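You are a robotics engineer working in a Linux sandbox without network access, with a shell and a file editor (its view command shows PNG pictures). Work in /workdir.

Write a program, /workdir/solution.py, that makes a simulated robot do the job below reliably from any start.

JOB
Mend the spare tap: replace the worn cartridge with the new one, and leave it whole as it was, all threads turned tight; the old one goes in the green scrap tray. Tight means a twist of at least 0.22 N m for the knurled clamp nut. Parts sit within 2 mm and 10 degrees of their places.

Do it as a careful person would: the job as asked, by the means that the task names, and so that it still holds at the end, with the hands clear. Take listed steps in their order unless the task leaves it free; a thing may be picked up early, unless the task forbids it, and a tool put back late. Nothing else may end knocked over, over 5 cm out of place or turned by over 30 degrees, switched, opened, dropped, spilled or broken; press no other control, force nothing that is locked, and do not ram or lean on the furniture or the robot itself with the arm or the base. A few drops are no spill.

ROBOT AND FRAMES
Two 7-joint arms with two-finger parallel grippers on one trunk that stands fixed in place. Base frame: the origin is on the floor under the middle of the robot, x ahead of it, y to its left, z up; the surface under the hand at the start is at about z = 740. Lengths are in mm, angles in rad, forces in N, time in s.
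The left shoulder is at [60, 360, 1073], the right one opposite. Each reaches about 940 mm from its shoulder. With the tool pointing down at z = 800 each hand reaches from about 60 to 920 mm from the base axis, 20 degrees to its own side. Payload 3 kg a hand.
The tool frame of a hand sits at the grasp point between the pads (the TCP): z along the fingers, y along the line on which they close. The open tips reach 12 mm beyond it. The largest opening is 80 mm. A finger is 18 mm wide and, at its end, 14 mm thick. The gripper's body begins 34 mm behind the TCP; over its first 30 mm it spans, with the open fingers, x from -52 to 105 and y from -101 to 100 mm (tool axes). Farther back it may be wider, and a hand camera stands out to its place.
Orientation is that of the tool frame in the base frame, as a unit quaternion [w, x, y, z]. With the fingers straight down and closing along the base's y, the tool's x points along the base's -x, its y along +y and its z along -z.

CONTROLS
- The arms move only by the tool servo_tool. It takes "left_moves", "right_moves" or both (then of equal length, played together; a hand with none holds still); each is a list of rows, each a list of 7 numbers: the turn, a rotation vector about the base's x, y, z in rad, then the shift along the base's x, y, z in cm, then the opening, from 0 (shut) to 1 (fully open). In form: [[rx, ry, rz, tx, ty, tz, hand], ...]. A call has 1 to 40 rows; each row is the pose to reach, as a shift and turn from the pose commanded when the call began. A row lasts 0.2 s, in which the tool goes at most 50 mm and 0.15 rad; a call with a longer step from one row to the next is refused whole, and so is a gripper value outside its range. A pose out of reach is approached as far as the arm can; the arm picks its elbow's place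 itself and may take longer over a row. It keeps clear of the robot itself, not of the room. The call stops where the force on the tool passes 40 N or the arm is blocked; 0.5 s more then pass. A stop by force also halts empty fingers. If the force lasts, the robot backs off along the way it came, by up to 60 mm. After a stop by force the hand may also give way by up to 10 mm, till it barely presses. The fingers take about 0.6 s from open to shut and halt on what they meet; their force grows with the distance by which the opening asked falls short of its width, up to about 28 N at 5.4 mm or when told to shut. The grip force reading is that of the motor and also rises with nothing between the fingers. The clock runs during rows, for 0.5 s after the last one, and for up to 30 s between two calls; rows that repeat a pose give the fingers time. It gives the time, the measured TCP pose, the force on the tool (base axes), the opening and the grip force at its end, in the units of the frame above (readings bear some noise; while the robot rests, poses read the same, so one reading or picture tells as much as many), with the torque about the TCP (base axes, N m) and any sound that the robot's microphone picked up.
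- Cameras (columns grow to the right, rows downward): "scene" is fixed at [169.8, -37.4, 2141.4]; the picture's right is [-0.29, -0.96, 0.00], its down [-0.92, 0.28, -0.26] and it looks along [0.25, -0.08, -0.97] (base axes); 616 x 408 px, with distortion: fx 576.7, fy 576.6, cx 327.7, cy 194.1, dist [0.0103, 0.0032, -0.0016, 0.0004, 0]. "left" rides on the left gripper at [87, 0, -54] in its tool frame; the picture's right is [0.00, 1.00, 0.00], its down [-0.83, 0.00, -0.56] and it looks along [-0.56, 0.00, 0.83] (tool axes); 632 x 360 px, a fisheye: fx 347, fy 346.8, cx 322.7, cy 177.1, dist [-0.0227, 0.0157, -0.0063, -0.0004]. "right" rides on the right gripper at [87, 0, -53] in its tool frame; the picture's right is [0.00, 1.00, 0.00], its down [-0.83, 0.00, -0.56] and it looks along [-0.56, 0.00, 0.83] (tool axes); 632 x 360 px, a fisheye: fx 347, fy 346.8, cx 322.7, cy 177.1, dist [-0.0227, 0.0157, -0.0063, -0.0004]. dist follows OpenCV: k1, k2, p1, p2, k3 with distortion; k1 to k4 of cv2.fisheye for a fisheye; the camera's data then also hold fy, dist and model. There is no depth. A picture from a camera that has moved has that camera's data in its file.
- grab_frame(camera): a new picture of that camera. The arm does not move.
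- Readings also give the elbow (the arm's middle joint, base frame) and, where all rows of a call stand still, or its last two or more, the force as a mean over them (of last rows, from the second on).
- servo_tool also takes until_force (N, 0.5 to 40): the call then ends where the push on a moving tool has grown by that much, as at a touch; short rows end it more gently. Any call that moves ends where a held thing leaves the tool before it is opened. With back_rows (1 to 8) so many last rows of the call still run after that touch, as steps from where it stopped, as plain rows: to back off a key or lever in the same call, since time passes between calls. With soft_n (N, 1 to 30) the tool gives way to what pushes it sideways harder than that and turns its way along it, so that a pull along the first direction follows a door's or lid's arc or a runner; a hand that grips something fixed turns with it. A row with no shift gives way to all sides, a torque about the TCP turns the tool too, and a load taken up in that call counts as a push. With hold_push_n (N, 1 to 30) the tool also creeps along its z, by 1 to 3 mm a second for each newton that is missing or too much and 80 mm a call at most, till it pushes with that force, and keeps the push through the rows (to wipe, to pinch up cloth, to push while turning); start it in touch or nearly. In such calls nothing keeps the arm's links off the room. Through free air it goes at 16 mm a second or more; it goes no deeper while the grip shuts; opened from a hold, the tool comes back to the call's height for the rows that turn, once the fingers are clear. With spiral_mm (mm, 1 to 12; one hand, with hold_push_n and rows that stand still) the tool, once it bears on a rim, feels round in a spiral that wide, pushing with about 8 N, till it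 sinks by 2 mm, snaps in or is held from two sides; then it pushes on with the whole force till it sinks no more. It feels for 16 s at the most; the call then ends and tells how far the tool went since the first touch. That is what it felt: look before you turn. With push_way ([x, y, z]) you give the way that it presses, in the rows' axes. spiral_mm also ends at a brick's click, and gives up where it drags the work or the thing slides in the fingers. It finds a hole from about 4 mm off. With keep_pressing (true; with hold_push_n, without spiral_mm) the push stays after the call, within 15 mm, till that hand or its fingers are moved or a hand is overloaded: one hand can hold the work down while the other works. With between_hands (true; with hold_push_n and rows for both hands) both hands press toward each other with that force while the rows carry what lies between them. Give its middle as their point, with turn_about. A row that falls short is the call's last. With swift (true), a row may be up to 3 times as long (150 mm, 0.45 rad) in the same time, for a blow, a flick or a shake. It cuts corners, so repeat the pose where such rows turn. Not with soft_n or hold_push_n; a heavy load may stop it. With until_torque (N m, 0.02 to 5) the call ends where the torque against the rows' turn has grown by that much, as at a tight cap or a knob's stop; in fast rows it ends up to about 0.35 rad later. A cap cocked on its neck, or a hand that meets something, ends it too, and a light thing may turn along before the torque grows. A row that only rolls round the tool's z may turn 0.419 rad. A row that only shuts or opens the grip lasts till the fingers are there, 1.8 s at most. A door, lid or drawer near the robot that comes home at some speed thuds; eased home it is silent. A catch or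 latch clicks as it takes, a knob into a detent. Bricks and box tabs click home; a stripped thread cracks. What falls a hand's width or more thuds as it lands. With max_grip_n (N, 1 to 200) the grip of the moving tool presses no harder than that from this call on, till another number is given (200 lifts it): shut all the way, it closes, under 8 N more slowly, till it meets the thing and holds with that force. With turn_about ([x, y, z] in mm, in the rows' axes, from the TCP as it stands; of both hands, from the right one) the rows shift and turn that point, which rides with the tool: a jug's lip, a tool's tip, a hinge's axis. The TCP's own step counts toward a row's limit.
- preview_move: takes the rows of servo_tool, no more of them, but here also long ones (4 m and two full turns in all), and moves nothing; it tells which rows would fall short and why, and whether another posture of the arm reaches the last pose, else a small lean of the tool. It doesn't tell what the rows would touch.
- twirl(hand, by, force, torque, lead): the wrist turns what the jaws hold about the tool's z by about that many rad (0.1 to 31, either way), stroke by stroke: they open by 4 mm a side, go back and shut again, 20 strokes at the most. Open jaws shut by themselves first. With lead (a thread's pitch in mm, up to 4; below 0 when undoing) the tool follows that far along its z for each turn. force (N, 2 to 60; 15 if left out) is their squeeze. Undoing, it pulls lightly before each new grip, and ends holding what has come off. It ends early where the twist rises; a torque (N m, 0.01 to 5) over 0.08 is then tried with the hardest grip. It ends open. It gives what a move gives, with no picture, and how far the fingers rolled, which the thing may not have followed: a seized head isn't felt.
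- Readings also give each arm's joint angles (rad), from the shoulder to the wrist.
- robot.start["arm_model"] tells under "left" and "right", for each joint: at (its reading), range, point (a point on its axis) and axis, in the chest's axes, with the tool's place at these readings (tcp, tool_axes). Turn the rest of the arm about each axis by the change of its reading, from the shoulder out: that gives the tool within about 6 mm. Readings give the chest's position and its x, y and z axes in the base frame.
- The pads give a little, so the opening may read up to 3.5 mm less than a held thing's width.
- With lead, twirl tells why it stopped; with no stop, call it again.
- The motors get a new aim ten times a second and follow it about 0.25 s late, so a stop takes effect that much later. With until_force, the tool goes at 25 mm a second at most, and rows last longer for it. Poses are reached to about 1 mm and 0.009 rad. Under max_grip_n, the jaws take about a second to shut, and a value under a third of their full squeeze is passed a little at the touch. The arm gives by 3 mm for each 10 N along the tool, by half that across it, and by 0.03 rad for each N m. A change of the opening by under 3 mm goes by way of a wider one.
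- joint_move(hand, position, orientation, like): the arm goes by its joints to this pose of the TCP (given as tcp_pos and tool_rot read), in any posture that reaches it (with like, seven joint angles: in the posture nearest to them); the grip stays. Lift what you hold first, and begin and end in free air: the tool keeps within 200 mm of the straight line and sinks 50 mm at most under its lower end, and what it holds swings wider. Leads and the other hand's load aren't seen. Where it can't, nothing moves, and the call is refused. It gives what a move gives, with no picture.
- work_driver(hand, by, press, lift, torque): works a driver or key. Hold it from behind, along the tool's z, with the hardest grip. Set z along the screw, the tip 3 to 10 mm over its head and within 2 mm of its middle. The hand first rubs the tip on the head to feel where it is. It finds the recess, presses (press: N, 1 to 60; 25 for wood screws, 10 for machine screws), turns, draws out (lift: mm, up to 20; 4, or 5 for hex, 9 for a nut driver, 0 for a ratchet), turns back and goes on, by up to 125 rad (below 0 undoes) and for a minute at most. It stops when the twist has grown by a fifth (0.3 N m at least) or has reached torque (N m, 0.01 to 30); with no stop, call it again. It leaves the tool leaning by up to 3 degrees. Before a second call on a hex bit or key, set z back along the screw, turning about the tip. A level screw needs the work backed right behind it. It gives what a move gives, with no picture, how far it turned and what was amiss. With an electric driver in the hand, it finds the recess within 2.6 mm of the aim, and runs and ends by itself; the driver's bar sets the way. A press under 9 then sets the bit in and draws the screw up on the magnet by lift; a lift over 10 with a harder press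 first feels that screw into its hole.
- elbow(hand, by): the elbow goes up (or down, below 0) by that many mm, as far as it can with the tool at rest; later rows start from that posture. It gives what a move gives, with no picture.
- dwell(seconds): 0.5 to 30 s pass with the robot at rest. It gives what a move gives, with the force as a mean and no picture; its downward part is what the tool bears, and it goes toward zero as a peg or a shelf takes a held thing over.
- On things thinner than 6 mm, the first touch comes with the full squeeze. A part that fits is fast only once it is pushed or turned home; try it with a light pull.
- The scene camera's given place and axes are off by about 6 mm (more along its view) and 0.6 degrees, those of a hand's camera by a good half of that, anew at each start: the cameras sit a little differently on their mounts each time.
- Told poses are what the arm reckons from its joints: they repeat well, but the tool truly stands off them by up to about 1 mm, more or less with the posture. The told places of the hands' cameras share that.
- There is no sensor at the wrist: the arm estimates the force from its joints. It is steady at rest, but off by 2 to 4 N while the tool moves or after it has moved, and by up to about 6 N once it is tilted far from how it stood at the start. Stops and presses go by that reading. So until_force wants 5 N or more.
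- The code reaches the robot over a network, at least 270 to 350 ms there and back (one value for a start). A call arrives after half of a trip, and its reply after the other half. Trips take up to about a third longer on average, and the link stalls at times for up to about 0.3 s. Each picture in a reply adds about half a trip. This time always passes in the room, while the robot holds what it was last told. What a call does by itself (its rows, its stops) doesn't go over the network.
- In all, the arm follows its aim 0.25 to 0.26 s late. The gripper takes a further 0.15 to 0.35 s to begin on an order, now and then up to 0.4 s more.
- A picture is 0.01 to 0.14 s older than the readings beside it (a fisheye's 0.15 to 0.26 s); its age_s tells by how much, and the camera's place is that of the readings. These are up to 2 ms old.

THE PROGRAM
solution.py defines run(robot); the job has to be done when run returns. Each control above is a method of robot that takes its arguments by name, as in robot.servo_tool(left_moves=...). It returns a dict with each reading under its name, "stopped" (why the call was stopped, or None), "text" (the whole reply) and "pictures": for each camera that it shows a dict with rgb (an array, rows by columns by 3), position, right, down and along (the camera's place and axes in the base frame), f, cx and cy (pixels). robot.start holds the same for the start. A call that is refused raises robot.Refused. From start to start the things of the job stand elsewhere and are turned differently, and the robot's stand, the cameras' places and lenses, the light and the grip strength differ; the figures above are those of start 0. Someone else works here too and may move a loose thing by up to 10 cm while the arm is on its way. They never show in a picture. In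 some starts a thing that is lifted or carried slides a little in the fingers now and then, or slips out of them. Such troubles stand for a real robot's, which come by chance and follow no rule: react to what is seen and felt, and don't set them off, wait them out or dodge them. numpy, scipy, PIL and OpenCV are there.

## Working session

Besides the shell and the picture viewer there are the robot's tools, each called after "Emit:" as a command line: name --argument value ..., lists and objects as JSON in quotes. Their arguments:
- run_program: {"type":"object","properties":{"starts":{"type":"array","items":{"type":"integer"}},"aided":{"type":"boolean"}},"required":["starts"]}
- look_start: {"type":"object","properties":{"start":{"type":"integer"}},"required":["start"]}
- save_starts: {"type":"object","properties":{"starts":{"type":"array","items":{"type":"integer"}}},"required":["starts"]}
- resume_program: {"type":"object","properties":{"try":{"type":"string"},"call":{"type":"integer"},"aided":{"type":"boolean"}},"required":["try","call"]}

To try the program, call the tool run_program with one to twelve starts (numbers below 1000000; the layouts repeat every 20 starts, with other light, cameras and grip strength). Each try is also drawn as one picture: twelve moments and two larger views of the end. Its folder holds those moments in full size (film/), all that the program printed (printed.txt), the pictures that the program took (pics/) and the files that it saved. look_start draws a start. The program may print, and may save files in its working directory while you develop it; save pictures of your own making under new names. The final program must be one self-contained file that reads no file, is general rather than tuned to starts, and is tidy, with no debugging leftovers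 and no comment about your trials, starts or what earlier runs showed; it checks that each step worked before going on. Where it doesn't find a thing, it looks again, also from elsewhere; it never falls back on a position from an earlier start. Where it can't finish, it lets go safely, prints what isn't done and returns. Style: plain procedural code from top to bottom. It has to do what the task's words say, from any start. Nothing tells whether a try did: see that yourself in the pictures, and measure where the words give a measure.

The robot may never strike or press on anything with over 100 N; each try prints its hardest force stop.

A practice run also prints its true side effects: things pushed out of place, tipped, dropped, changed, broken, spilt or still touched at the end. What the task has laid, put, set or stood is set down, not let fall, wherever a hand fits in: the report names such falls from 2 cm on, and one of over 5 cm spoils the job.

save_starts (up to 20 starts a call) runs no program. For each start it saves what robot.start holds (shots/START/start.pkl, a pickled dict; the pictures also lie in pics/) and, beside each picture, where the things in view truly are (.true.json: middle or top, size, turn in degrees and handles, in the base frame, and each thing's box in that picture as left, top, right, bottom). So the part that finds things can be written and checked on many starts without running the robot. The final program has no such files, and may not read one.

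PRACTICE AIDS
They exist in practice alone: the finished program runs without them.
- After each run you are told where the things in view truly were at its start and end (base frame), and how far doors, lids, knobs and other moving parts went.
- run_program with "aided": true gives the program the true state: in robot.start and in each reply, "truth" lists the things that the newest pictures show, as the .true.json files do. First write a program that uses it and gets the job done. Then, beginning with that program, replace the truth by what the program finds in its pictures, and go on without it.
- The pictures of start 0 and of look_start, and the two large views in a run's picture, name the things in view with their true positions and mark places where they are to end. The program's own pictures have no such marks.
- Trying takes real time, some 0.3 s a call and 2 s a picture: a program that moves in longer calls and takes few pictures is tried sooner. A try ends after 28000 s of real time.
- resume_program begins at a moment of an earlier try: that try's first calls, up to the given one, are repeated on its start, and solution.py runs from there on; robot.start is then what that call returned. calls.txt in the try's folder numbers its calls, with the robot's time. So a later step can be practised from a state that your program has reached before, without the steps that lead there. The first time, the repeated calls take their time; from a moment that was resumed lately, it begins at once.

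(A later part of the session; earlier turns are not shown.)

```bash
cd /workdir; cat dev/hook.py dev/t.py dev/c5.py dev/c7.py dev/brief.sh dev/build.sh; ls runs | tail -15; dev/brief.sh 031_start35 170 | tail -70
```

```text
# ================= dev hooks
import pickle,time,traceback
LOG=[]
def log(*a): LOG.append(' '.join(str(x) for x in a))
np.set_printoptions(precision=1,suppress=True,linewidth=200)
NAMES=dict(lever='spare tap lever',dome='brass dome',nut='knurled clamp nut',ring='thrust ring',old='worn cartridge',new='new cartridge',tray='green scrap tray',body='spare tap body',leaflet='tap leaflet')
KN={};N=[];TAG=[''];CALLS=[0]
HALF=dict(old=39,new=39,ring=4.5,nut=13,dome=21.5,lever=12,tray=14,leaflet=0)
def true_pose(k,t):
    c=np.array(t['centre'],float)
    if k=='body':
        R=about('z',t['yaw']+90); return pose([*(c-R@[0,-38,0])[:2],740],R)
    if k=='lever':
        R=about('z',t['yaw']+90)@about('y',-t['tilt']); return pose(c-R@[-33.5,0,12],R)
    R=about('z',t['yaw'])@about('y',t['tilt']); return pose(c-R@[0,0,HALF[k]],R)
def upd(r):
    for t in r.get('truth',[]):
        for k,n in NAMES.items():
            if t['name']==n and 'centre' in t: KN[k]=t
def TP(k): return true_pose(k,KN[k])
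def st(k): t=KN.get(k); return 'TRUE %s(c=%s yaw %d tilt %d)'%(k,t['centre'],t['yaw'],t['tilt']) if t else ''
def cen(k,T): return apply(T,{'body':(0,-38,68),'lever':(-33.5,0,12)}.get(k,(0,0,HALF.get(k,0))))
def desc(T): return '%s yaw %.1f tilt %.1f'%(T[:3,3],yaw_of(T),tilt_of(T))
def cdesc(k,T): return 'c=%s yaw %.1f tilt %.1f'%(cen(k,T),yaw_of(T),tilt_of(T)) if T is not None else 'None'
_take_in=take_in
def take_in(r):
    upd(r); state['reply']=r; s=r.get('stopped')
    try: return _take_in(r)
    finally:
        H=state['hand']
        log('     t=%.0f %s y%.0f t%.0f F%s Tz%.2f w%.1f g%.0f q%s el=%d %s'%(r['clock'],H[:3,3],hand_yaw(H),180-tilt_of(H),r['right_force'],r['right_torque'][2],r['right_grip_width'],r['right_grasp_force'],np.array(r['right_joint angles']),r['right_elbow'][1],'STOP '+s.replace('the force on the tool changed by as much as was asked','TOUCH').replace(' (right hand)','').split('; the comm')[0][:110] if s else ''),r.get('sound') or '')
def take_shot():
    r=state['robot'].grab_frame(camera='right'); upd(r); L=state['reply']
    N.append(dict(tag=TAG[0],held=state.get('held'),truth=dict(KN),tcp=L['right_tcp_pos'],rot=L['right_tool_rot'],width=L['right_grip_width'],pic=r['pictures']['right'],
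      state=pickle.loads(pickle.dumps({k:v for k,v in state.items() if k not in('robot','reply','to_clutter','to_edge','to_tall')}))))
    if 'to_tall' in state: MAPS.update({k:state[k] for k in('to_clutter','to_edge','to_tall')})
    log('     shot',len(N)-1)
    return make_shot(r['pictures']['right'],state['hand'],state['width'])
MAPS={};DEPTH=[0]
QS=[]
_quality=quality
def quality(name,T,shots):
    q=_quality(name,T,shots); QS.append((q,name,T)); return q
def traced(fn):
    def f(*a,**k):
        name=next((x for x in a if isinstance(x,str)),state.get('held') or '')
        if fn.__name__ in('pick','set_down','put_on','tighten','unscrew','nudge','swivel_to'): TAG[0]=fn.__name__+' '+name; log('#',TAG[0])
        n=len(QS); t=time.process_time()
        DEPTH[0]+=fn.__name__ in('plan_rest','plan_nudge')
        try: r=fn(*a,**k); DEPTH[0]-=fn.__name__ in('plan_rest','plan_nudge')
        except (Setback,Trouble) as e: log('  !!',fn.__name__,name,e); raise
        dt=time.process_time()-t
        if fn.__name__ in('confirm','check_grasp','check_seat','examine','search') and QS[n:]:
            mine=[x for x in QS[n:] if x[1]==name][:3 if fn.__name__=='confirm' else None]
            q,_,T=max(mine,key=lambda x:x[0]) if fn.__name__ not in('examine','search') else (r[0],0,r[1])
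            log('  ',fn.__name__,name,a[-1] if fn.__name__=='search' else '%.2f'%r[0] if fn.__name__=='examine' else r,'q=%.2f'%q,cdesc(name,T),'| grasp '+desc(inverse(state['hand'])@T)+' was '+desc(state['grasp']) if fn.__name__=='check_grasp' else '',st(name),'%.1fs'%dt if dt>1 else '')
        if fn.__name__ in('plan_grasp','plan_rest','plan_nudge') and (fn.__name__!='plan_grasp' or not DEPTH[0]):
            log('  ',fn.__name__,name,r and 'cost %.1f hand %s y%.0f lean %.0f fall %.1f'%(r['cost'],r['hand'][:3,3],hand_yaw(r['hand']),hand_lean(r['hand']),r.get('fall',0))+(' shift %s top %s'%(r['shift'],r['on_top']) if 'shift' in r else ''),'%.1fs'%dt)
        return r
    return f
for _n in ('pick','set_down','put_on','tighten','unscrew','confirm','check_grasp','check_seat','examine','search','plan_grasp','plan_rest','plan_nudge','nudge','swivel_to','locate','check_groove'): globals()[_n]=traced(globals()[_n])
CHECK={};RESUME=None;DROP=None;DROPS={}
def snap(): return pickle.dumps({k:v for k,v in state.items() if k not in('robot','reply','to_clutter','to_edge','to_tall')})
def dump(): pickle.dump(N,open('data.pkl','wb')); pickle.dump(MAPS,open('maps.pkl','wb')); pickle.dump(CHECK,open('check.pkl','wb')); open('log.txt','w').write('\n'.join(LOG)+'\n')
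class Proxy:
    def __init__(s,r): s.r=r; s.start=r.start; s.Refused=r.Refused
    def __getattr__(s,k):
        def f(**a):
            CALLS[0]+=1
            if CALLS[0]>LIMIT[0]: raise RuntimeError('call limit')
            return getattr(s.r,k)(**a)
        return f
LIMIT=[2000]
_persist=persist
def persist(step,name):
    def one(name):
        i=[k for k,x in enumerate(ALLSTEPS) if x[0] is step and x[1]==name]
        if i: CHECK[CALLS[0]]=(i[0],snap(),pickle.dumps(DROPS)); log('@',CALLS[0],step.__name__,name)
        return step(name)
    return _persist(one,name)
ALLSTEPS=list(STEPS)
_move=move
def move(target,step=40.0,**o):
    name=state['held']
    if name and name in DROPS:
        L=np.linalg.norm(target[:3,3]-state['hand'][:3,3])*(2 if o else 1); DROPS[name]-=L
        if DROPS[name]<0:
            share=1+DROPS.pop(name)/L
            way=between(state['hand'],target,step); k=min(int(share*len(way)),len(way)-1,30)
            rows=[row_to(h) for h in way[:k+2]]
            rows+=[list(rows[-1]) for _ in range(3)]
            for r in rows[k:]: r[6]=min(1.0,(state['width']+12)/80)
            log('  ** DROP',name,'at',way[k][:3,3])
            _take_in(state['robot'].servo_tool(right_moves=rows)); move_up=raised(state['hand'],0)
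            state['opening']=rows[-1][6]; forget(name); raise Setback('injected drop')
    return _move(target,step,**o)
_run=run
def run(robot):
    global STEPS,RNG
    robot=Proxy(robot)
    RNG=np.random.default_rng(int(abs(robot.start['right_tcp_pos'][0]*10+robot.start['right_tcp_pos'][1]*1000)))
    if DROP:
        for k in DROP: DROPS[k]=RNG.uniform(30,550 if k in('old','new') else 1100)
    try:
        if RESUME:
            d='/workdir/runs/%s/'%RESUME[0]; i,st_,dr=pickle.load(open(d+'check.pkl','rb'))[RESUME[1]]
            CALLS[0]=RESUME[1]; LIMIT[0]+=RESUME[1]; MAPS.update(pickle.load(open(d+'maps.pkl','rb'))); MAPS.update({k:np.where(v<0,0.5-ndimage.distance_transform_edt(v<0),ndimage.distance_transform_edt(v>=0)-0.5)*MAP_CELL for k,v in MAPS.items()}); state.update(MAPS); state.update(pickle.loads(st_)); state['robot']=robot; state.setdefault('bumped',False); state.setdefault('arm',pickle.load(open('/workdir/shots/0/start.pkl','rb'))['arm_model']['right']); state.setdefault('chest',pose((0,0,1073)))
            if not DROP: DROPS.update(pickle.loads(dr))
            take_in(robot.start)
            for step,name,words in STEPS[i:RESUME[2] if len(RESUME)>2 else None]: persist(step,name)
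            print('done'); withdraw()
        else: _run(robot)
    except Exception: log(traceback.format_exc()); print(traceback.format_exc()[-300:])
    finally: dump()
import pickle,glob,time,sys,json
import numpy as np
np.set_printoptions(precision=2,suppress=True,linewidth=180)
for f in sorted(glob.glob('/workdir/src/*.py')): exec(compile(open(f).read(),f,'exec'))
state['mount']=np.eye(4)
def q2R(q): return Rotation.from_quat([q[1],q[2],q[3],q[0]]).as_matrix()
def loadN(run):
    N=pickle.load(open(glob.glob('/workdir/runs/'+run+'/data.pkl')[0],'rb'))
    for n in N:
        n['shot']=make_shot(n['pic'],pose(n['tcp'],q2R(n['rot'])),n['width']); n['shot']['rgb']=n['pic']['rgb']
    return N
def draw(shot,shapes,others=[],z=3,size=(210,240),centre=None,sp=4):
    P,px,nn=seen_lines(shapes,shot,others,sp)
    rgb=shot['rgb']
    im=cv2.resize(rgb[:,:,::-1],None,fx=z,fy=z,interpolation=cv2.INTER_CUBIC)
    for p in px: cv2.circle(im,tuple(np.round(((p+.5)*z-.5)*8).astype(int)),8,(255,255,0),-1,cv2.LINE_AA,3)
    c=(project(shot,np.array(centre,float)) if centre is not None else (px.min(0)+px.max(0))/2 if len(px) else np.array([316,180]))
    x0=int(np.clip(c[0]-size[0]/2,0,632-size[0])); y0=int(np.clip(c[1]-size[1]/2,0,360-size[1]))
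    return im[int(y0*z):int(y0*z)+int(size[1]*z),int(x0*z):int(x0*z)+int(size[0]*z)][::-1,::-1].copy()
def sheet(ims,cols,out='/workdir/dev/a.png'):
    ims=list(ims)
    while len(ims)%cols: ims.append(ims[0]*0)
    cv2.imwrite(out,np.vstack([np.hstack(ims[i:i+cols]) for i in range(0,len(ims),cols)]))
def stack(names): 
    out=list(SHAPES['body'])
    for k in names: out+=placed(SHAPES[k],SEAT[k])
    return out
def desc(T): return '%s yaw %.1f tilt %.1f'%(T[:3,3],yaw_of(T),tilt_of(T))
def mdesc(): M=state['mount']; return 'mount %s %s'%(M[:3,3],np.degrees(Rotation.from_matrix(M[:3,:3]).as_rotvec()))
HALF=dict(old=39,new=39,ring=4.5,nut=13,dome=21.5,lever=12,tray=14,leaflet=0)
def true_pose(k,t):
    c=np.array(t['centre'],float)
    if k=='body':
        R=about('z',t['yaw']+90); return pose([*(c-R@[0,-38,0])[:2],740],R)
    if k=='lever':
        R=about('z',t['yaw']+90)@about('y',-t['tilt']); return pose(c-R@[-33.5,0,12],R)
    R=about('z',t['yaw'])@about('y',t['tilt']); return pose(c-R@[0,0,HALF[k]],R)
def world(n): return {k:true_pose(k,t) for k,t in n['truth'].items() if k!='leaflet'}
def restore(run,i,N=None):
    N=N or loadN(run); state.update(pickle.load(open('/workdir/runs/'+run+'/maps.pkl','rb'))); state.update(pickle.loads(pickle.dumps(N[i]['state']))); resign(); return N
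def resign():
    for k in ('to_clutter','to_edge','to_tall'):
        b=state[k]<0; state[k]=np.where(b,0.5-ndimage.distance_transform_edt(b),ndimage.distance_transform_edt(~b)-0.5)*MAP_CELL
def mapim():
    im=np.dstack([(state['to_tall']<0)*255,(state['to_edge']>0)*120,(state['to_clutter']<0)*255]).astype(np.uint8)
    for p in skin_of(scene()): im[tuple(np.round((p[:2]-MAP_CORNER)/4).astype(int))]=255
    return cv2.resize(im[::-1,::-1],None,fx=2,fy=2,interpolation=cv2.INTER_NEAREST)

S0=pickle.load(open('/workdir/shots/0/start.pkl','rb'))
class Mock:
    n=0
    def preview_move(s,**k): Mock.n+=1; return {'text':'every row is in reach'}
state.update(dict.fromkeys(CHARTS, np.full(MAP_SIZE, 999.0)),robot=Mock(),arm=S0['arm_model']['right'],chest=pose((0,0,1073)),joints=np.array(S0['right_joint angles']),hand=pose(S0['right_tcp_pos'],q2R(S0['right_tool_rot'])),bumped=False,opening=1.0)
def goto(h): state['joints']=postures(state['joints'],[state['hand'],h])[-1]; state['hand']=h
DROP=['lever','dome','nut','ring','old','new']
RESUME=('023_start8',87)
#!/bin/bash
# brief.sh RUN : the notable lines of a log
grep -v "shot " /workdir/runs/$1/log.txt | awk '/^     t=/ { if ($0 ~ /STOP/ && $0 !~ /TOUCH|it sank|twist at/ || $0 ~ /crack/) {sub(/F\[.*STOP/,"STOP"); sub(/stopped in row/,"row"); print}; next } /^@/ {at=$2; next} /^   search/ {next} /check_grasp.* True/ {next} /confirm.* True|check_seat/ { if (match($0,/q=0\.[0-3][0-5]/)) print; next } /plan_/ { if ($0 !~ /cost [0-9]?[0-9]\.[0-9] /) print; next} /^#/ {next} /!!|\*\*/ {print $0 " (@" at ")"; next} {sub(/\| grasp.*TRUE/,"TRUE"); print}' | sed 's/  */ /g; s/\.0//g' | cut -c1-${2:-170}
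#!/bin/bash
cd /workdir; cat src/*.py "$@" > solution.py; python3 -m py_compile solution.py && wc -l solution.py
029_start10
029_start13
029_start14
029_start9
030_start15
030_start17
030_start18
030_start19
030_start30
030_start31
031_start32
031_start35
031_start36
031_start38
031_start39
 ** DROP nut at [ 609.3 -187.2 916.3] (@44)
 !! pick nut injected drop (@44)
 examine nut 0.73 q=0.73 c=[ 609.7 -186.9 866.6] yaw -0.2 tilt 0.4 TRUE nut(c=[610, -187, 868] yaw 31 tilt 0) 1.1s
 t=185 [ 605.8 -185.9 877.9] y117 t0 STOP row 10: the force on the tool passed its limit at 40 N (the readings are from after the stop) 
 t=193 [ 607. -188.1 877.2] y-45 t0 STOP row 2: the force on the tool passed its limit at 40 N (the readings are from after the stop) 
 t=225 [ 606.3 -184.9 881.3] y101 t1 STOP row 9: the force on the tool passed its limit at 40 N (the readings are from after the stop) 
 t=233 [ 608.8 -189.5 881.3] y-9 t1 STOP row 4: the force on the tool passed its limit at 40 N (the readings are from after the stop) 
 t=243 [ 608.9 -188.7 881.3] y19 t0 STOP row 5: the force on the tool passed its limit at 40 N (the readings are from after the stop) 
 t=253 [ 608.7 -189. 881.4] y-9 t0 STOP row 4: the force on the tool passed its limit at 40 N (the readings are from after the stop) 
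 t=264 [ 607.2 -184.5 882.2] y75 t1 STOP row 8: the force on the tool passed its limit at 40 N (the readings are from after the stop) 
 t=274 [ 607.2 -190. 881.1] y-20 t1 STOP row 3: the force on the tool passed its limit at 40 N (the readings are from after the stop) 
 t=284 [ 605.7 -188.7 880.8] y-45 t1 STOP row 2: the force on the tool passed its limit at 40 N (the readings are from after the stop) 
 t=294 [ 607.7 -189.1 881.7] y-8 t1 STOP row 4: the force on the tool passed its limit at 40 N (the readings are from after the stop) 
 t=305 [ 604.9 -180.5 882.6] y146 t1 STOP row 10: the held thing left the tool 
 !! pick nut it slipped out of the fingers (@79)
 examine nut 0.28 q=0.28 c=[ 503.6 -198.9 764.4] yaw -168 tilt 90.5 TRUE nut(c=[563, -232, 868] yaw 72 tilt 0) 5.4s
 examine nut 05 q=05 c=[ 611.4 -188.9 860.6] yaw -0.1 tilt 1 TRUE nut(c=[563, -232, 868] yaw 72 tilt 0) 2.5s
 !! examine nut the arm did not get through (@166)
 !! locate nut the arm did not get through (@166)
 examine nut 0.30 q=0.30 c=[ 519.5 -213.7 766.2] yaw 56.2 tilt 88.4 TRUE nut(c=[563, -232, 868] yaw 72 tilt 0) 5.7s
 examine nut 05 q=05 c=[ 611.9 -185. 860.2] yaw -0.1 tilt 2.2 TRUE nut(c=[563, -232, 868] yaw 72 tilt 0) 2.7s
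 !! examine nut the arm did not get through (@183)
 !! locate nut the arm did not get through (@183)
 examine nut 0.31 q=0.31 c=[ 519.5 -213.8 766.3] yaw 56.6 tilt 88.3 TRUE nut(c=[563, -232, 868] yaw 72 tilt 0) 6.5s
 examine nut 05 q=05 c=[ 611.7 -185.8 860.8] yaw -0.2 tilt 3.2 TRUE nut(c=[563, -232, 868] yaw 72 tilt 0) 2.7s
 examine nut 0.26 q=0.26 c=[798.8 -43.1 772.8] yaw -0.9 tilt 69 TRUE nut(c=[563, -232, 868] yaw 72 tilt 0) 4.6s
 examine nut 0.27 q=0.27 c=[ 566.7 -214.5 825.3] yaw -48.8 tilt 88.3 TRUE nut(c=[563, -232, 868] yaw 72 tilt 0) 3.5s
 examine nut 0.41 q=0.41 c=[ 792.7 -394.9 763.9] yaw 177.8 tilt 111.1 TRUE nut(c=[563, -232, 868] yaw 72 tilt 0) 3.1s
 examine nut 0.17 q=0.17 c=[ 847.4 -416. 766.3] yaw 76.2 tilt 91.1 TRUE nut(c=[563, -232, 868] yaw 72 tilt 0) 2.5s
 plan_grasp nut None 0s
 plan_grasp nut None 1.1s
 plan_nudge nut None 7.8s
 !! nudge nut there is no room to grip it (@201)
 !! pick nut there is no room to grip it (@201)
```

```bash
cd /workdir; grep -n "" runs/031_start35/log.txt | sed -n '/@ 44/,/@ 166/p' | cut -c1-200 | sed 's/q\[[^]]*\]//' | head -135
```

```text
70:@ 44 take_off dome
71:@ 44 take_off nut
72:# pick nut
73:   plan_grasp nut cost 0.3 hand [ 609.5 -187.4  876.7] y30 lean 0 fall 0.0 0.1s
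74:     t=88 [ 609.1 -407.2  942.3] y50 t0 F[-2.6, 0.1, -0.6] Tz-0.01 w63.6 g0  el=-380  
75:     t=90 [ 610.1 -186.9  941.2] y30 t0 F[-3.2, -0.1, -1.3] Tz0.07 w63.6 g0  el=-330  
76:     t=91 [ 609.6 -187.5  921.9] y30 t0 F[-2.0, -3.1, 0.5] Tz0.08 w63.6 g0  el=-329  
77:     shot 14
78:   confirm body True q=0.55 c=[ 609.5 -225.3  807.7] yaw -0.2 tilt 0.0  TRUE body(c=[610.0, -225.0, 808.0] yaw -90 tilt 0) 
79:     t=94 [ 609.7 -187.8  921.7] y-55 t0 F[-2.3, 0.5, -1.2] Tz0.07 w63.6 g0  el=-314  
80:     t=96 [ 609.7 -187.8  876.3] y-55 t0 F[-1.1, 0.1, 0.1] Tz0.20 w63.6 g0  el=-307  
81:     t=98 [ 609.8 -187.1  876.5] y-55 t0 F[1.1, 2.8, -0.8] Tz0.06 w49.9 g29  el=-308  
82:# unscrew 
83:     t=101 [ 609.9 -187.4  876.8] y146 t0 F[-2.4, 0.0, 0.6] Tz0.17 w49.9 g29  el=-377  
84:     t=102 [ 609.9 -187.6  876.9] y145 t1 F[-2.8, 1.3, -0.5] Tz0.09 w62.9 g0  el=-379  
85:     t=105 [ 609.4 -187.7  877.4] y-55 t1 F[-2.8, 0.0, 0.0] Tz0.01 w62.9 g0  el=-308  
86:     t=106 [ 610.3 -187.3  877.2] y-55 t0 F[-3.0, -0.7, 1.0] Tz0.11 w62.9 g0  el=-306  
87:     t=109 [ 610.2 -187.4  877.4] y-55 t0 F[-2.9, 0.4, 1.0] Tz0.21 w50.2 g29  el=-306  
88:     t=112 [ 610.3 -187.4  877.9] y145 t0 F[-1.6, -4.5, 0.4] Tz0.18 w50.2 g29  el=-375  
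89:     t=114 [ 610.3 -187.4  878. ] y146 t0 F[-1.9, 0.0, 1.8] Tz0.25 w63.1 g0  el=-375  
90:     t=117 [ 609.8 -186.7  878.5] y-56 t0 F[-3.2, 1.6, 0.0] Tz0.15 w63.1 g0  el=-306  
91:     t=118 [ 609.9 -186.8  877.3] y-55 t0 F[-3.7, 0.9, 0.4] Tz0.08 w63.1 g0  el=-306  
92:     t=120 [ 609.9 -186.7  877.4] y-55 t0 F[-4.4, 0.7, 1.6] Tz-0.04 w49.9 g30  el=-306  
93:     t=123 [ 610.1 -187.4  877.9] y145 t0 F[-0.6, -0.4, -1.8] Tz0.03 w49.7 g29  el=-375  
94:     t=125 [ 610.2 -187.5  878.1] y145 t0 F[-1.9, 0.0, -1.9] Tz0.02 w62.6 g0  el=-375  
95:     t=128 [ 609.7 -186.9  878.9] y-55 t0 F[-2.0, -0.3, -0.7] Tz0.01 w62.6 g0  el=-305  
96:     t=129 [ 609.8 -186.9  878.7] y-55 t0 F[-2.7, 0.2, -0.1] Tz-0.01 w62.6 g0  el=-306  
97:     t=131 [ 610.6 -187.7  878.9] y-55 t0 F[-0.9, -1.0, -1.1] Tz0.13 w49.4 g29  el=-306  
98:     t=134 [ 609.5 -187.   879.2] y145 t0 F[-5.0, 0.9, 1.6] Tz0.19 w49.4 g29  el=-373  
99:     t=136 [ 610.  -187.7  879.5] y145 t0 F[-2.5, 0.7, 1.7] Tz0.15 w63.6 g0  el=-373  
100:     t=138 [ 610.1 -187.2  879.8] y-55 t0 F[-2.6, 0.7, 0.6] Tz0.10 w63.6 g0  el=-304  
101:     t=140 [ 610.  -187.4  879.7] y-55 t0 F[-3.2, 1.5, -0.5] Tz0.05 w63.6 g0  el=-305  
102:     t=141 [ 610.1 -187.   879.7] y-55 t0 F[-3.0, 2.8, -1.9] Tz0.14 w49.9 g29  el=-304  
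103:     t=144 [ 610.2 -187.4  880.1] y145 t0 F[-1.8, -1.3, -0.7] Tz0.14 w49.9 g29  el=-372  
104:     t=146 [ 610.3 -187.3  880.1] y145 t1 F[-2.7, 0.6, -2.4] Tz0.08 w62.9 g0  el=-372  
105:     t=148 [ 609.9 -187.4  880.2] y-55 t1 F[-4.3, 1.2, -0.4] Tz-0.05 w62.9 g0  el=-305  
106:     t=150 [ 609.8 -187.1  881.3] y-55 t0 F[-2.9, 2.1, 1.3] Tz0.00 w62.9 g0  el=-305  
107:     t=152 [ 610.1 -186.9  881.4] y-55 t0 F[-3.3, 1.2, 0.4] Tz-0.07 w49.4 g29  el=-305  
108:     t=155 [ 610.  -186.9  881.3] y145 t0 F[-2.7, 0.6, -0.9] Tz0.10 w49.4 g29  el=-372  
109:     t=156 [ 609.3 -187.2  887.8] y145 t0 F[-0.7, 0.1, -2.5] Tz0.00 w49.4 g29  el=-372  
110:  ** DROP nut at [ 609.3 -187.2  916.3]
111:  !! pick nut injected drop
112:@ 79 take_off nut
113:     t=161 [ 609.3 -187.1  981.8] y145 t0 F[-1.7, 1.9, -0.7] Tz-0.09 w79.9 g0  el=-360  
114:     t=165 [ 585.4 -193.6  981.1] y15 t0 F[-2.5, 0.5, 0.2] Tz0.01 w79.9 g0  el=-341  
115:     shot 15
116:     t=169 [ 609.4 -212.   981.5] y90 t0 F[-2.5, 0.3, -2.0] Tz0.01 w79.9 g0  el=-357  
117:     shot 16
118:   search nut resting q=0.00 None  TRUE nut(c=[610.0, -187.0, 868.0] yaw 31 tilt 0) 
119:   examine nut 0.73 q=0.73 c=[ 609.7 -186.9  866.6] yaw -0.2 tilt 0.4  TRUE nut(c=[610.0, -187.0, 868.0] yaw 31 tilt 0) 1.1s
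120:# pick nut
121:   plan_grasp nut cost 0.3 hand [ 609.7 -187.3  876.7] y30 lean 0 fall 0.0 0.1s
122:     t=173 [ 609.7 -188.   981.5] y30 t0 F[-1.3, -1.1, 1.3] Tz0.24 w62.9 g0  el=-344  
123:     t=174 [ 609.6 -186.8  921.7] y30 t0 F[-3.9, -3.0, -0.3] Tz0.07 w62.9 g0  el=-348  
124:     shot 17
125:   confirm body True q=0.45 c=[ 609.4 -225.3  807.7] yaw -0.1 tilt 0.0  TRUE body(c=[610.0, -225.0, 808.0] yaw -90 tilt 0) 
126:     t=177 [ 610.4 -187.2  921.7] y-55 t0 F[-3.0, 0.7, -0.3] Tz-0.01 w62.9 g0  el=-329  
127:     t=180 [ 609.2 -187.3  876.8] y-55 t0 F[-3.1, 0.0, -0.6] Tz0.07 w62.9 g0  el=-330  
128:     t=182 [ 609.7 -186.8  876.8] y-55 t0 F[-0.9, 0.9, -0.1] Tz-0.03 w49.7 g29  el=-330  
129:# unscrew 
130:     t=185 [ 605.8 -185.9  877.9] y117 t0 F[-1.6, 2.6, -1.3] Tz0.07 w50.2 g29  el=-394 STOP stopped in row 10: the force on the tool passed its limit at 40 N (
131:     t=186 [ 605.8 -185.9  878. ] y117 t0 F[-1.2, 1.8, -1.0] Tz0.07 w63.1 g0  el=-394  
132:     t=189 [ 606.  -185.5  878.2] y-55 t0 F[-3.1, -0.6, -0.9] Tz-0.08 w63.1 g0  el=-327  
133:     t=190 [ 610.1 -187.3  877.1] y-55 t0 F[-1.2, 0.3, 1.2] Tz0.02 w63.1 g0  el=-330  
134:     t=192 [ 607.8 -188.5  876.9] y-55 t0 F[-10.3, -1.9, 4.1] Tz0.06 w49.4 g29  el=-330  
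135:     t=193 [ 607.  -188.1  877.2] y-45 t0 F[-3.2, 1.0, 1.6] Tz0.14 w49.9 g29  el=-332 STOP stopped in row 2: the force on the tool passed its limit at 40 N (th
136:     t=195 [ 607.  -188.1  877.1] y-45 t0 F[-3.2, 1.7, -0.1] Tz0.14 w62.9 g0  el=-332  
137:     t=197 [ 607.2 -188.4  877. ] y-55 t0 F[-3.3, -0.6, 0.6] Tz-0.07 w62.9 g0  el=-329  
138:     t=198 [ 610.4 -186.5  878.3] y-55 t0 F[-2.8, 0.8, 1.3] Tz-0.04 w62.9 g0  el=-329  
139:     t=200 [ 607.6 -188.2  877.3] y-55 t0 F[-3.7, -3.4, 0.6] Tz0.13 w49.2 g29  el=-329  
140:     t=203 [ 607.3 -188.3  879.2] y144 t1 F[-13.4, -4.1, 2.0] Tz-0.39 w50.2 g29  el=-405  
141:     t=205 [ 607.3 -188.3  879.3] y144 t1 F[-3.6, 2.7, 0.1] Tz0.04 w63.1 g0  el=-405  
142:     t=208 [ 610.3 -186.1  878.9] y-54 t1 F[-3.9, 0.1, -1.2] Tz0.06 w63.1 g0  el=-324  
143:     t=209 [ 609.6 -187.1  879.8] y-55 t0 F[-4.4, -0.7, 0.5] Tz0.12 w63.1 g0  el=-327  
144:     t=211 [ 607.7 -188.5  879.5] y-55 t0 F[-8.0, -3.8, 2.6] Tz-0.18 w50.2 g29  el=-327  
145:     t=214 [ 607.7 -188.3  880.4] y145 t0 F[-8.7, -6.4, 0.7] Tz-0.08 w49.9 g28  el=-405  
146:     t=216 [ 607.7 -188.4  880.4] y145 t0 F[-2.5, 0.5, 0.0] Tz0.09 w63.8 g0  el=-405  
147:     t=219 [ 609.3 -187.2  880.2] y-55 t0 F[-1.7, 1.0, -0.5] Tz0.05 w63.8 g0  el=-326  
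148:     t=220 [ 610.3 -186.7  880.2] y-55 t0 F[-2.7, 1.6, -1.3] Tz0.16 w63.8 g0  el=-325  
149:     t=223 [ 608.2 -188.2  879.5] y-55 t0 F[-5.9, -3.3, 0.9] Tz0.07 w50.2 g29  el=-325  
150:     t=225 [ 606.3 -184.9  881.3] y101 t1 F[-2.5, -0.2, -0.2] Tz0.01 w49.9 g29  el=-380 STOP stopped in row 9: the force on the tool passed its limit at 40 N (
151:     t=227 [ 606.3 -184.9  881.3] y101 t1 F[-0.6, -1.6, -0.8] Tz-0.04 w63.8 g0  el=-380  
152:     t=229 [ 606.7 -184.8  881.2] y-55 t1 F[-2.1, -0.2, -0.8] Tz0.22 w63.8 g0  el=-321  
153:     t=230 [ 609.9 -187.1  881.1] y-55 t0 F[-2.4, 0.1, 1.0] Tz-0.02 w63.8 g0  el=-322  
154:     t=232 [ 607.1 -189.   881. ] y-55 t0 F[-12.6, -5.0, 2.2] Tz0.00 w49.9 g29  el=-323  
155:     t=233 [ 608.8 -189.5  881.3] y-9 t1 F[-2.5, 0.2, 0.2] Tz0.21 w49.7 g28  el=-340 STOP stopped in row 4: the force on the tool passed its limit at 40 N (the
156:     t=235 [ 608.5 -189.5  881.5] y-7 t1 F[-5.4, -0.5, -0.9] Tz-0.11 w49.9 g29  el=-340 STOP stopped in row 2: TOUCH 
157:     t=236 [ 608.6 -189.5  881.5] y-7 t1 F[-3.5, -0.7, -1.6] Tz-0.02 w63.8 g0  el=-340  
158:     t=238 [ 609.  -189.6  881.3] y-55 t1 F[-2.5, 0.0, 1.0] Tz0.11 w63.8 g0  el=-324  
159:     t=240 [ 609.7 -187.   881.2] y-55 t0 F[-1.2, -1.1, 0.3] Tz0.09 w63.8 g0  el=-323  
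160:     t=241 [ 607.  -188.8  881.1] y-55 t0 F[-9.9, -6.7, 4.7] Tz-0.11 w49.9 g29  el=-324  
161:     t=243 [ 608.9 -188.7  881.3] y19 t0 F[-3.5, 0.2, -0.9] Tz-0.03 w49.9 g28  el=-346 STOP stopped in row 5: the force on the tool passed its limit at 40 N (t
162:     t=244 [ 609.  -188.4  881.8] y29 t0 F[-1.7, -0.1, 0.7] Tz-0.07 w49.9 g29  el=-349 STOP stopped in row 3: TOUCH 
163:     t=246 [ 609.  -188.4  881.8] y29 t0 F[-1.4, 0.8, 0.0] Tz-0.02 w62.9 g0  el=-349  
164:     t=248 [ 608.4 -188.2  881.3] y-55 t0 F[-2.8, 1.4, -0.6] Tz0.03 w62.9 g0  el=-321  
165:     t=249 [ 610.1 -187.4  881. ] y-55 t0 F[-3.2, 1.7, -0.1] Tz0.03 w62.9 g0  el=-320  
166:     t=252 [ 607.5 -189.1  881. ] y-55 t0 F[-10.8, -5.2, 4.5] Tz0.18 w50.2 g29  el=-320  
167:     t=253 [ 608.7 -189.   881.4] y-9 t0 F[-3.2, 0.7, 0.7] Tz-0.10 w49.4 g28  el=-332 STOP stopped in row 4: the force on the tool passed its limit at 40 N (th
168:     t=255 [ 608.6 -188.7  881.6] y7 t0 F[-2.6, 0.9, 0.4] Tz0.06 w49.7 g28  el=-338 STOP stopped in row 4: TOUCH 
169:     t=256 [ 608.6 -188.7  881.6] y7 t0 F[-2.9, 1.7, -0.2] Tz0.06 w63.6 g0  el=-338  
170:     t=258 [ 608.8 -188.8  881.7] y-55 t1 F[-3.7, 1.1, 1.4] Tz0.10 w63.6 g0  el=-318  
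171:     t=260 [ 609.6 -187.   881.4] y-55 t0 F[-3.8, 0.9, 0.9] Tz0.07 w63.6 g0  el=-318  
172:     t=262 [ 607.4 -188.9  880.9] y-55 t1 F[-7.8, -3.0, 4.1] Tz0.10 w50.2 g29  el=-317  
173:     t=264 [ 607.2 -184.5  882.2] y75 t1 F[-2.4, 0.5, 1.3] Tz0.11 w49.9 g29  el=-360 STOP stopped in row 8: the force on the tool passed its limit at 40 N (the
174:     t=266 [ 607.2 -182.1  882.5] y78 t1 F[-2.5, 3.7, -0.3] Tz0.12 w49.2 g27  el=-360 STOP stopped in row 2: TOUCH 
175:     t=267 [ 607.6 -183.2  882.4] y78 t1 F[-2.6, 1.1, 0.9] Tz0.10 w63.4 g0  el=-360  
176:     t=269 [ 607.6 -183.4  882.4] y-55 t1 F[-1.4, 0.4, -0.4] Tz-0.01 w63.4 g0  el=-316  
177:     t=270 [ 609.5 -186.7  881.2] y-55 t0 F[-1.1, 0.6, 0.2] Tz0.16 w63.4 g0  el=-316  
178:     t=273 [ 605.8 -189.5  880.8] y-55 t1 F[-17.4, -6.7, 5.9] Tz0.08 w50.2 g29  el=-317  
179:     t=274 [ 607.2 -190.   881.1] y-20 t1 F[-2.1, -1.3, 0.0] Tz0.05 w50.2 g29  el=-327 STOP stopped in row 3: the force on the tool passed its limit at 40 N (t
180:     t=276 [ 607.6 -190.   881.2] y-16 t1 F[-4.6, -0.3, 1.9] Tz0.15 w49.4 g27  el=-328 STOP stopped in row 3: TOUCH 
181:     t=277 [ 607.6 -190.   881.2] y-16 t1 F[-2.6, 1.1, 1.4] Tz0.23 w63.6 g0  el=-328  
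182:     t=279 [ 607.6 -190.3  881.2] y-55 t0 F[-2.6, 1.0, -1.3] Tz0.12 w63.6 g0  el=-316  
183:     t=280 [ 609.5 -186.5  881.2] y-55 t0 F[-2.9, -1.1, 1.1] Tz0.11 w63.6 g0  el=-316  
184:     t=283 [ 606.1 -189.7  880.6] y-55 t1 F[-13.7, -6.4, 4.6] Tz0.02 w49.9 g29  el=-316  
185:     t=284 [ 605.7 -188.7  880.8] y-45 t1 F[-3.2, 0.8, 0.0] Tz0.06 w50.2 g29  el=-318 STOP stopped in row 2: the force on the tool passed its limit at 40 N (th
186:     t=285 [ 606.3 -189.5  880.8] y-42 t1 F[-0.9, -1.3, 2.4] Tz-0.01 w49.4 g28  el=-318 STOP stopped in row 2: TOUCH 
187:     t=287 [ 606.1 -189.   881. ] y-42 t1 F[-1.9, 0.1, 0.9] Tz0.01 w63.6 g0  el=-318  
188:     t=289 [ 606.1 -189.4  880.7] y-55 t1 F[-1.0, 0.6, 1.7] Tz0.17 w63.6 g0  el=-315  
189:     t=290 [ 609.2 -186.1  881.8] y-55 t0 F[-1.5, 1.3, 1.5] Tz-0.03 w63.6 g0  el=-315  
190:     t=292 [ 605.9 -188.9  881. ] y-55 t1 F[-17.5, -5.7, 4.1] Tz-0.04 w49.9 g30  el=-315  
191:     t=294 [ 607.7 -189.1  881.7] y-8 t1 F[-2.5, 2.7, -0.5] Tz-0.02 w49.4 g27  el=-328 STOP stopped in row 4: the force on the tool passed its limit at 40 N (t
192:     t=295 [ 608.3 -189.1  882. ] y-1 t0 F[-2.6, 1.2, 0.9] Tz0.18 w49.9 g29  el=-329 STOP stopped in row 3: TOUCH 
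193:     t=297 [ 608.3 -189.1  882. ] y-1 t0 F[-2.3, 0.5, 0.8] Tz0.26 w62.9 g0  el=-329  
194:     t=299 [ 608.2 -189.4  881.7] y-55 t0 F[-2.1, -1.7, -1.3] Tz-0.07 w62.9 g0  el=-314  
195:     t=300 [ 609.6 -187.   881.4] y-55 t0 F[-2.4, 0.7, -0.9] Tz-0.05 w62.9 g0  el=-314  
196:     t=302 [ 606.7 -189.8  880.8] y-55 t1 F[-13.1, -5.4, 5.6] Tz0.02 w49.7 g29  el=-314  
197:     t=305 [ 604.9 -180.5  882.6] y146 t1 F[-5.2, 2.6, 0.2] Tz0.01 w0.0 g18  el=-379 STOP stopped in row 10: the held thing left the tool 
198:     t=307 [ 604.5 -180.9  882.2] y146 t1 F[-4.5, 2.2, -1.8] Tz0.03 w0.0 g18  el=-380 STOP stopped in row 3: TOUCH 
199:     t=309 [ 604.8 -181.   882.2] y146 t1 F[-2.8, 0.5, -0.3] Tz0.01 w63.4 g0  el=-380  
200:     t=312 [ 606.2 -178.6  883.5] y-56 t0 F[-0.3, 5.9, 0.7] Tz-0.15 w62.4 g0  el=-309  
201:     t=313 [ 611.9 -183.2  882.8] y-55 t1 F[8.6, 13.0, 0.5] Tz-0.05 w60.7 g0  el=-310  
202:     t=315 [ 608.6 -189.3  880.2] y-55 t0 F[-0.2, 0.7, 0.3] Tz0.09 w0.0 g23  el=-313  
203:     t=318 [ 609.2 -188.8  880.8] y145 t0 F[-2.3, 1.7, 1.4] Tz0.14 w0.0 g23  el=-382  
204:     t=319 [ 608.9 -187.2  888.3] y145 t0 F[-1.3, 0.6, -0.8] Tz0.05 w0.0 g23  el=-379  
```

```bash
cd /workdir; dev/brief.sh 031_start36 190 | head -60; echo ------; dev/brief.sh 031_start39 190 | head -50
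```

```text
 ** DROP lever at [ 507.5 -361.7 939.1] (@13)
 !! set_down lever injected drop (@13)
 examine lever 0.38 q=0.38 c=[ 433.6 -310.2 769.3] yaw -48.8 tilt 102.8 TRUE lever(c=[434, -315, 769] yaw 66 tilt 127) 12.3s
 examine lever 0.25 q=0.25 c=[ 392.6 -316.2 752.9] yaw -169.4 tilt 131.1 TRUE lever(c=[434, -315, 769] yaw 66 tilt 127) 14.7s
 examine lever 0.17 q=0.17 c=[559.5 61.7 753.4] yaw 87.9 tilt 130 TRUE lever(c=[434, -315, 769] yaw 66 tilt 127) 17s
 examine lever 0.16 q=0.16 c=[642.2 112.1 750.5] yaw 76.6 tilt 2.5 TRUE lever(c=[434, -315, 769] yaw 66 tilt 127) 15.4s
 plan_grasp lever None 0s
 plan_grasp lever cost 2005.8 hand [ 415. -312.6 763.7] y-6 lean 23 fall 0 0.9s
 examine lever 0.66 q=0.66 c=[ 494. -515.5 747.9] yaw 173 tilt 172 TRUE lever(c=[494, -515, 749] yaw 135 tilt 173) 3.3s
 confirm lever False q=0.35 c=[ 493.6 -515.8 751.6] yaw 45.3 tilt 3.2 TRUE lever(c=[494, -515, 749] yaw 135 tilt 173) 3.3s
 plan_grasp lever None 0s
 plan_grasp lever cost 3001.7 hand [ 490.4 -518.8 758.9] y45 lean 0 fall 0 0.4s
 confirm lever True q=0.34 c=[ 488.5 -511. 751.8] yaw -128.2 tilt 180 TRUE lever(c=[489, -510, 749] yaw 140 tilt 173) 
 plan_grasp lever None 0s
 plan_grasp lever cost 2024 hand [ 482.4 -515.4 762.7] y54 lean 25 fall 0.9 0.5s
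 examine lever 0.67 q=0.67 c=[ 489. -510.3 747.7] yaw 177.9 tilt 172 TRUE lever(c=[489, -510, 749] yaw 140 tilt 173) 5s
 confirm lever False q=0.67 c=[ 489. -510.3 747.7] yaw 177.9 tilt 172 TRUE lever(c=[489, -510, 749] yaw 140 tilt 173) 5s
 plan_grasp lever None 0s
 plan_grasp lever cost 3002 hand [ 485.7 -513.9 758.7] y50 lean 0 fall 0 0.4s
 confirm lever True q=0.34 c=[ 487.5 -510.6 751.8] yaw -128.2 tilt 180 TRUE lever(c=[487, -510, 749] yaw 140 tilt 173) 
 plan_grasp lever None 0s
 plan_grasp lever cost 2024 hand [ 481.4 -514.9 762.7] y54 lean 25 fall 0.9 0.6s
 examine lever 0.66 q=0.66 c=[ 488.2 -510.1 747.5] yaw -177.5 tilt 172 TRUE lever(c=[487, -510, 749] yaw 140 tilt 173) 5.6s
 confirm lever False q=0.60 c=[ 487.3 -510.6 754.2] yaw 49.9 tilt 7.1 TRUE lever(c=[487, -510, 749] yaw 140 tilt 173) 5.6s
 plan_grasp lever None 0s
 plan_grasp lever cost 3002 hand [ 484.9 -513.7 758.5] y50 lean 0 fall 0 0.5s
 confirm lever True q=0.35 c=[ 488.1 -510.9 751.8] yaw -128.6 tilt 180 TRUE lever(c=[488, -510, 749] yaw 140 tilt 173) 
 plan_grasp lever None 0s
 plan_grasp lever cost 2024 hand [ 482. -515.3 762.7] y53 lean 25 fall 0.9 0.5s
 examine lever 0.65 q=0.65 c=[ 488.7 -510.3 748. ] yaw 177.5 tilt 172.3 TRUE lever(c=[488, -510, 749] yaw 140 tilt 173) 5.7s
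 confirm lever False q=0.65 c=[ 488.7 -510.3 748. ] yaw 177.5 tilt 172.3 TRUE lever(c=[488, -510, 749] yaw 140 tilt 173) 5.8s
 plan_grasp lever None 0s
 plan_grasp lever cost 3001.9 hand [ 485.3 -513.9 759.1] y50 lean 0 fall 0 0.5s
 plan_grasp lever None 0s
 plan_grasp lever cost 2024 hand [ 481.2 -516.6 762.7] y54 lean 25 fall 0.9 0.5s
 examine lever 0.67 q=0.67 c=[ 487.8 -511.4 747.8] yaw -177.3 tilt 172.2 TRUE lever(c=[487, -511, 749] yaw 140 tilt 173) 5.5s
 confirm lever False q=0.67 c=[ 487.8 -511.4 747.8] yaw -177.3 tilt 172.1 TRUE lever(c=[487, -511, 749] yaw 140 tilt 173) 5.6s
 plan_grasp lever None 0s
 plan_grasp lever cost 3002 hand [ 484.5 -515.1 758.8] y50 lean 0 fall 0 0.5s
 confirm lever True q=0.35 c=[ 487.6 -511.8 751.8] yaw -128.4 tilt 180 TRUE lever(c=[488, -511, 749] yaw 140 tilt 173) 
 plan_grasp lever None 0s
 plan_grasp lever cost 2024 hand [ 481.5 -516.1 762.7] y53 lean 25 fall 0.9 0.5s
 examine lever 0.67 q=0.67 c=[ 488.3 -511.3 747.8] yaw 178.9 tilt 172.1 TRUE lever(c=[488, -511, 749] yaw 140 tilt 173) 5.1s
 confirm lever False q=0.67 c=[ 488.3 -511.3 747.8] yaw 178.9 tilt 172.1 TRUE lever(c=[488, -511, 749] yaw 140 tilt 173) 5.2s
 plan_grasp lever None 0s
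 plan_grasp lever cost 3002 hand [ 485. -515. 758.8] y50 lean 0 fall 0 0.4s
 confirm lever True q=0.34 c=[ 488.4 -511.3 751.8] yaw -128.5 tilt 180 TRUE lever(c=[488, -510, 749] yaw 140 tilt 173) 
 plan_grasp lever None 0s
 plan_grasp lever cost 2024 hand [ 482.3 -515.7 762.7] y53 lean 25 fall 0.9 0.5s
 examine lever 0.65 q=0.65 c=[ 489. -510.8 747.6] yaw -179.8 tilt 172.1 TRUE lever(c=[488, -510, 749] yaw 140 tilt 173) 5.3s
 confirm lever False q=0.60 c=[ 488.2 -511.2 754.1] yaw 49.8 tilt 6.5 TRUE lever(c=[488, -510, 749] yaw 140 tilt 173) 5.3s
 plan_grasp lever None 0s
 plan_grasp lever cost 3002 hand [ 485.7 -514.4 758.6] y50 lean 0 fall 0 0.4s
 plan_grasp lever None 0s
 plan_grasp lever cost 2024 hand [ 481.2 -515.9 762.7] y53 lean 25 fall 0.9 0.5s
 examine lever 0.68 q=0.68 c=[ 487.5 -510.8 747.6] yaw 179.1 tilt 172 TRUE lever(c=[487, -510, 749] yaw 140 tilt 173) 5.1s
 confirm lever False q=0.62 c=[ 486.7 -511.2 754.2] yaw 49.5 tilt 6.7 TRUE lever(c=[487, -510, 749] yaw 140 tilt 173) 5.2s
 plan_grasp lever None 0s
 plan_grasp lever cost 3002 hand [ 484.2 -514.4 758.6] y50 lean 0 fall 0 0.4s
 confirm lever True q=0.34 c=[ 487.3 -511. 751.8] yaw -128.4 tilt 180 TRUE lever(c=[488, -510, 749] yaw 140 tilt 173) 
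------
 ** DROP lever at [ 549.9 -246. 940.3] (@13)
 !! set_down lever injected drop (@13)
 examine lever 03 q=03 c=[ 495.2 -248. 751.6] yaw 89.6 tilt 117.1 TRUE lever(c=[418, 64, 12] yaw -30 tilt 0) 6.6s
 examine lever 0.13 q=0.13 c=[ 487.4 -187.3 779.6] yaw -94.9 tilt 83 TRUE lever(c=[418, 64, 12] yaw -30 tilt 0) 13.6s
 !! examine lever the arm did not get through (@21)
 !! locate lever the arm did not get through (@21)
 examine lever 01 q=01 c=[ 495.3 -247.7 751.8] yaw 88.1 tilt 118.5 TRUE lever(c=[418, 64, 12] yaw -30 tilt 0) 7.2s
 examine lever 0.14 q=0.14 c=[ 494.9 -177.9 783.8] yaw 90.1 tilt 76.6 TRUE lever(c=[418, 64, 12] yaw -30 tilt 0) 12.7s
 examine lever 0.13 q=0.13 c=[503.4 181.5 752.8] yaw -46.7 tilt 5.2 TRUE lever(c=[418, 64, 12] yaw -30 tilt 0) 15.4s
 !! examine lever the arm did not get through (@42)
 !! locate lever the arm did not get through (@42)
 examine lever 02 q=02 c=[ 495.2 -247.1 751.3] yaw 86.4 tilt 117.2 TRUE lever(c=[418, 64, 12] yaw -30 tilt 0) 7.1s
 examine lever 0.14 q=0.14 c=[ 495. -176.9 782.7] yaw 89.8 tilt 76.6 TRUE lever(c=[418, 64, 12] yaw -30 tilt 0) 13.9s
 examine lever 0.15 q=0.15 c=[493.6 190.3 753.8] yaw -101.9 tilt 4.7 TRUE lever(c=[418, 64, 12] yaw -30 tilt 0) 13.8s
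 examine lever 0.24 q=0.24 c=[683.5 169. 795.2] yaw -144.7 tilt 131.8 TRUE lever(c=[418, 64, 12] yaw -30 tilt 0) 11.4s
 !! locate lever the arm did not get through (@72)
 examine lever 03 q=03 c=[ 495.2 -247.8 752.2] yaw 89.3 tilt 117.7 TRUE lever(c=[418, 64, 12] yaw -30 tilt 0) 6.9s
 examine lever 0.14 q=0.14 c=[ 497.7 -170.5 782.2] yaw 88.9 tilt 87.8 TRUE lever(c=[418, 64, 12] yaw -30 tilt 0) 13.5s
 examine lever 0.15 q=0.15 c=[493.5 190.7 754. ] yaw -101.2 tilt 4.3 TRUE lever(c=[418, 64, 12] yaw -30 tilt 0) 17.8s
 !! examine lever the arm did not get through (@108)
 !! locate lever the arm did not get through (@108)
 examine lever 01 q=01 c=[ 536.9 -285.9 743.9] yaw -4.3 tilt 136.4 TRUE lever(c=[418, 64, 12] yaw -30 tilt 0) 7.8s
 examine lever 0.12 q=0.12 c=[ 538.1 -202.5 925.9] yaw -35.1 tilt 92.8 TRUE lever(c=[418, 64, 12] yaw -30 tilt 0) 14.3s
 examine lever 0.15 q=0.15 c=[503.9 181.3 751.7] yaw -47 tilt 5.7 TRUE lever(c=[418, 64, 12] yaw -30 tilt 0) 16.9s
 !! examine lever the arm did not get through (@141)
 !! locate lever the arm did not get through (@141)
 examine lever 03 q=03 c=[ 495.2 -247.5 751.3] yaw 87.9 tilt 117.2 TRUE lever(c=[418, 64, 12] yaw -30 tilt 0) 7.2s
 examine lever 0.14 q=0.14 c=[ 497.8 -193.5 783.9] yaw -91.4 tilt 89.9 TRUE lever(c=[418, 64, 12] yaw -30 tilt 0) 14.2s
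 examine lever 0.13 q=0.13 c=[502.6 181.6 753.7] yaw -45.6 tilt 1.1 TRUE lever(c=[418, 64, 12] yaw -30 tilt 0) 15.1s
 examine lever 0.23 q=0.23 c=[691.9 181.7 780.5] yaw -129.5 tilt 129 TRUE lever(c=[418, 64, 12] yaw -30 tilt 0) 11.2s
 !! locate lever the arm did not get through (@176)
 examine lever 01 q=01 c=[ 495.1 -247.3 751.7] yaw 87.6 tilt 118.3 TRUE lever(c=[418, 64, 12] yaw -30 tilt 0) 7.4s
 examine lever 0.13 q=0.13 c=[ 497.8 -220.6 782.6] yaw -89.3 tilt 88.7 TRUE lever(c=[418, 64, 12] yaw -30 tilt 0) 14.3s
 examine lever 0.14 q=0.14 c=[503.9 181.6 751.5] yaw -46.4 tilt 5.1 TRUE lever(c=[418, 64, 12] yaw -30 tilt 0) 15.7s
 examine lever 0.25 q=0.25 c=[688.8 185.4 785.4] yaw 79.4 tilt 88.3 TRUE lever(c=[418, 64, 12] yaw -30 tilt 0) 10.7s
 !! locate lever the arm did not get through (@209)
 examine lever 06 q=06 c=[ 527.9 -186.8 902.4] yaw -0.1 tilt 2.3 TRUE lever(c=[418, 64, 12] yaw -30 tilt 0) 6.6s
 examine lever 0.16 q=0.16 c=[ 494.8 -168.2 788.2] yaw 95.6 tilt 88.8 TRUE lever(c=[418, 64, 12] yaw -30 tilt 0) 13.7s
 !! examine lever the arm did not get through (@242)
 !! locate lever the arm did not get through (@242)
 examine lever 05 q=05 c=[ 527.4 -186.7 902.2] yaw -0.1 tilt 2.7 TRUE lever(c=[418, 64, 12] yaw -30 tilt 0) 6.6s
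 examine lever 0.16 q=0.16 c=[ 494.8 -168.2 786.8] yaw 94.8 tilt 88.3 TRUE lever(c=[418, 64, 12] yaw -30 tilt 0) 14.1s
 examine lever 0.23 q=0.23 c=[702.4 178.4 784. ] yaw 42.5 tilt 131.6 TRUE lever(c=[418, 64, 12] yaw -30 tilt 0) 5.9s
 examine lever 0.14 q=0.14 c=[474.8 194.2 752.6] yaw -84.1 tilt 125.8 TRUE lever(c=[418, 64, 12] yaw -30 tilt 0) 14.9s
 !! locate lever the lever was not found (@261)
```

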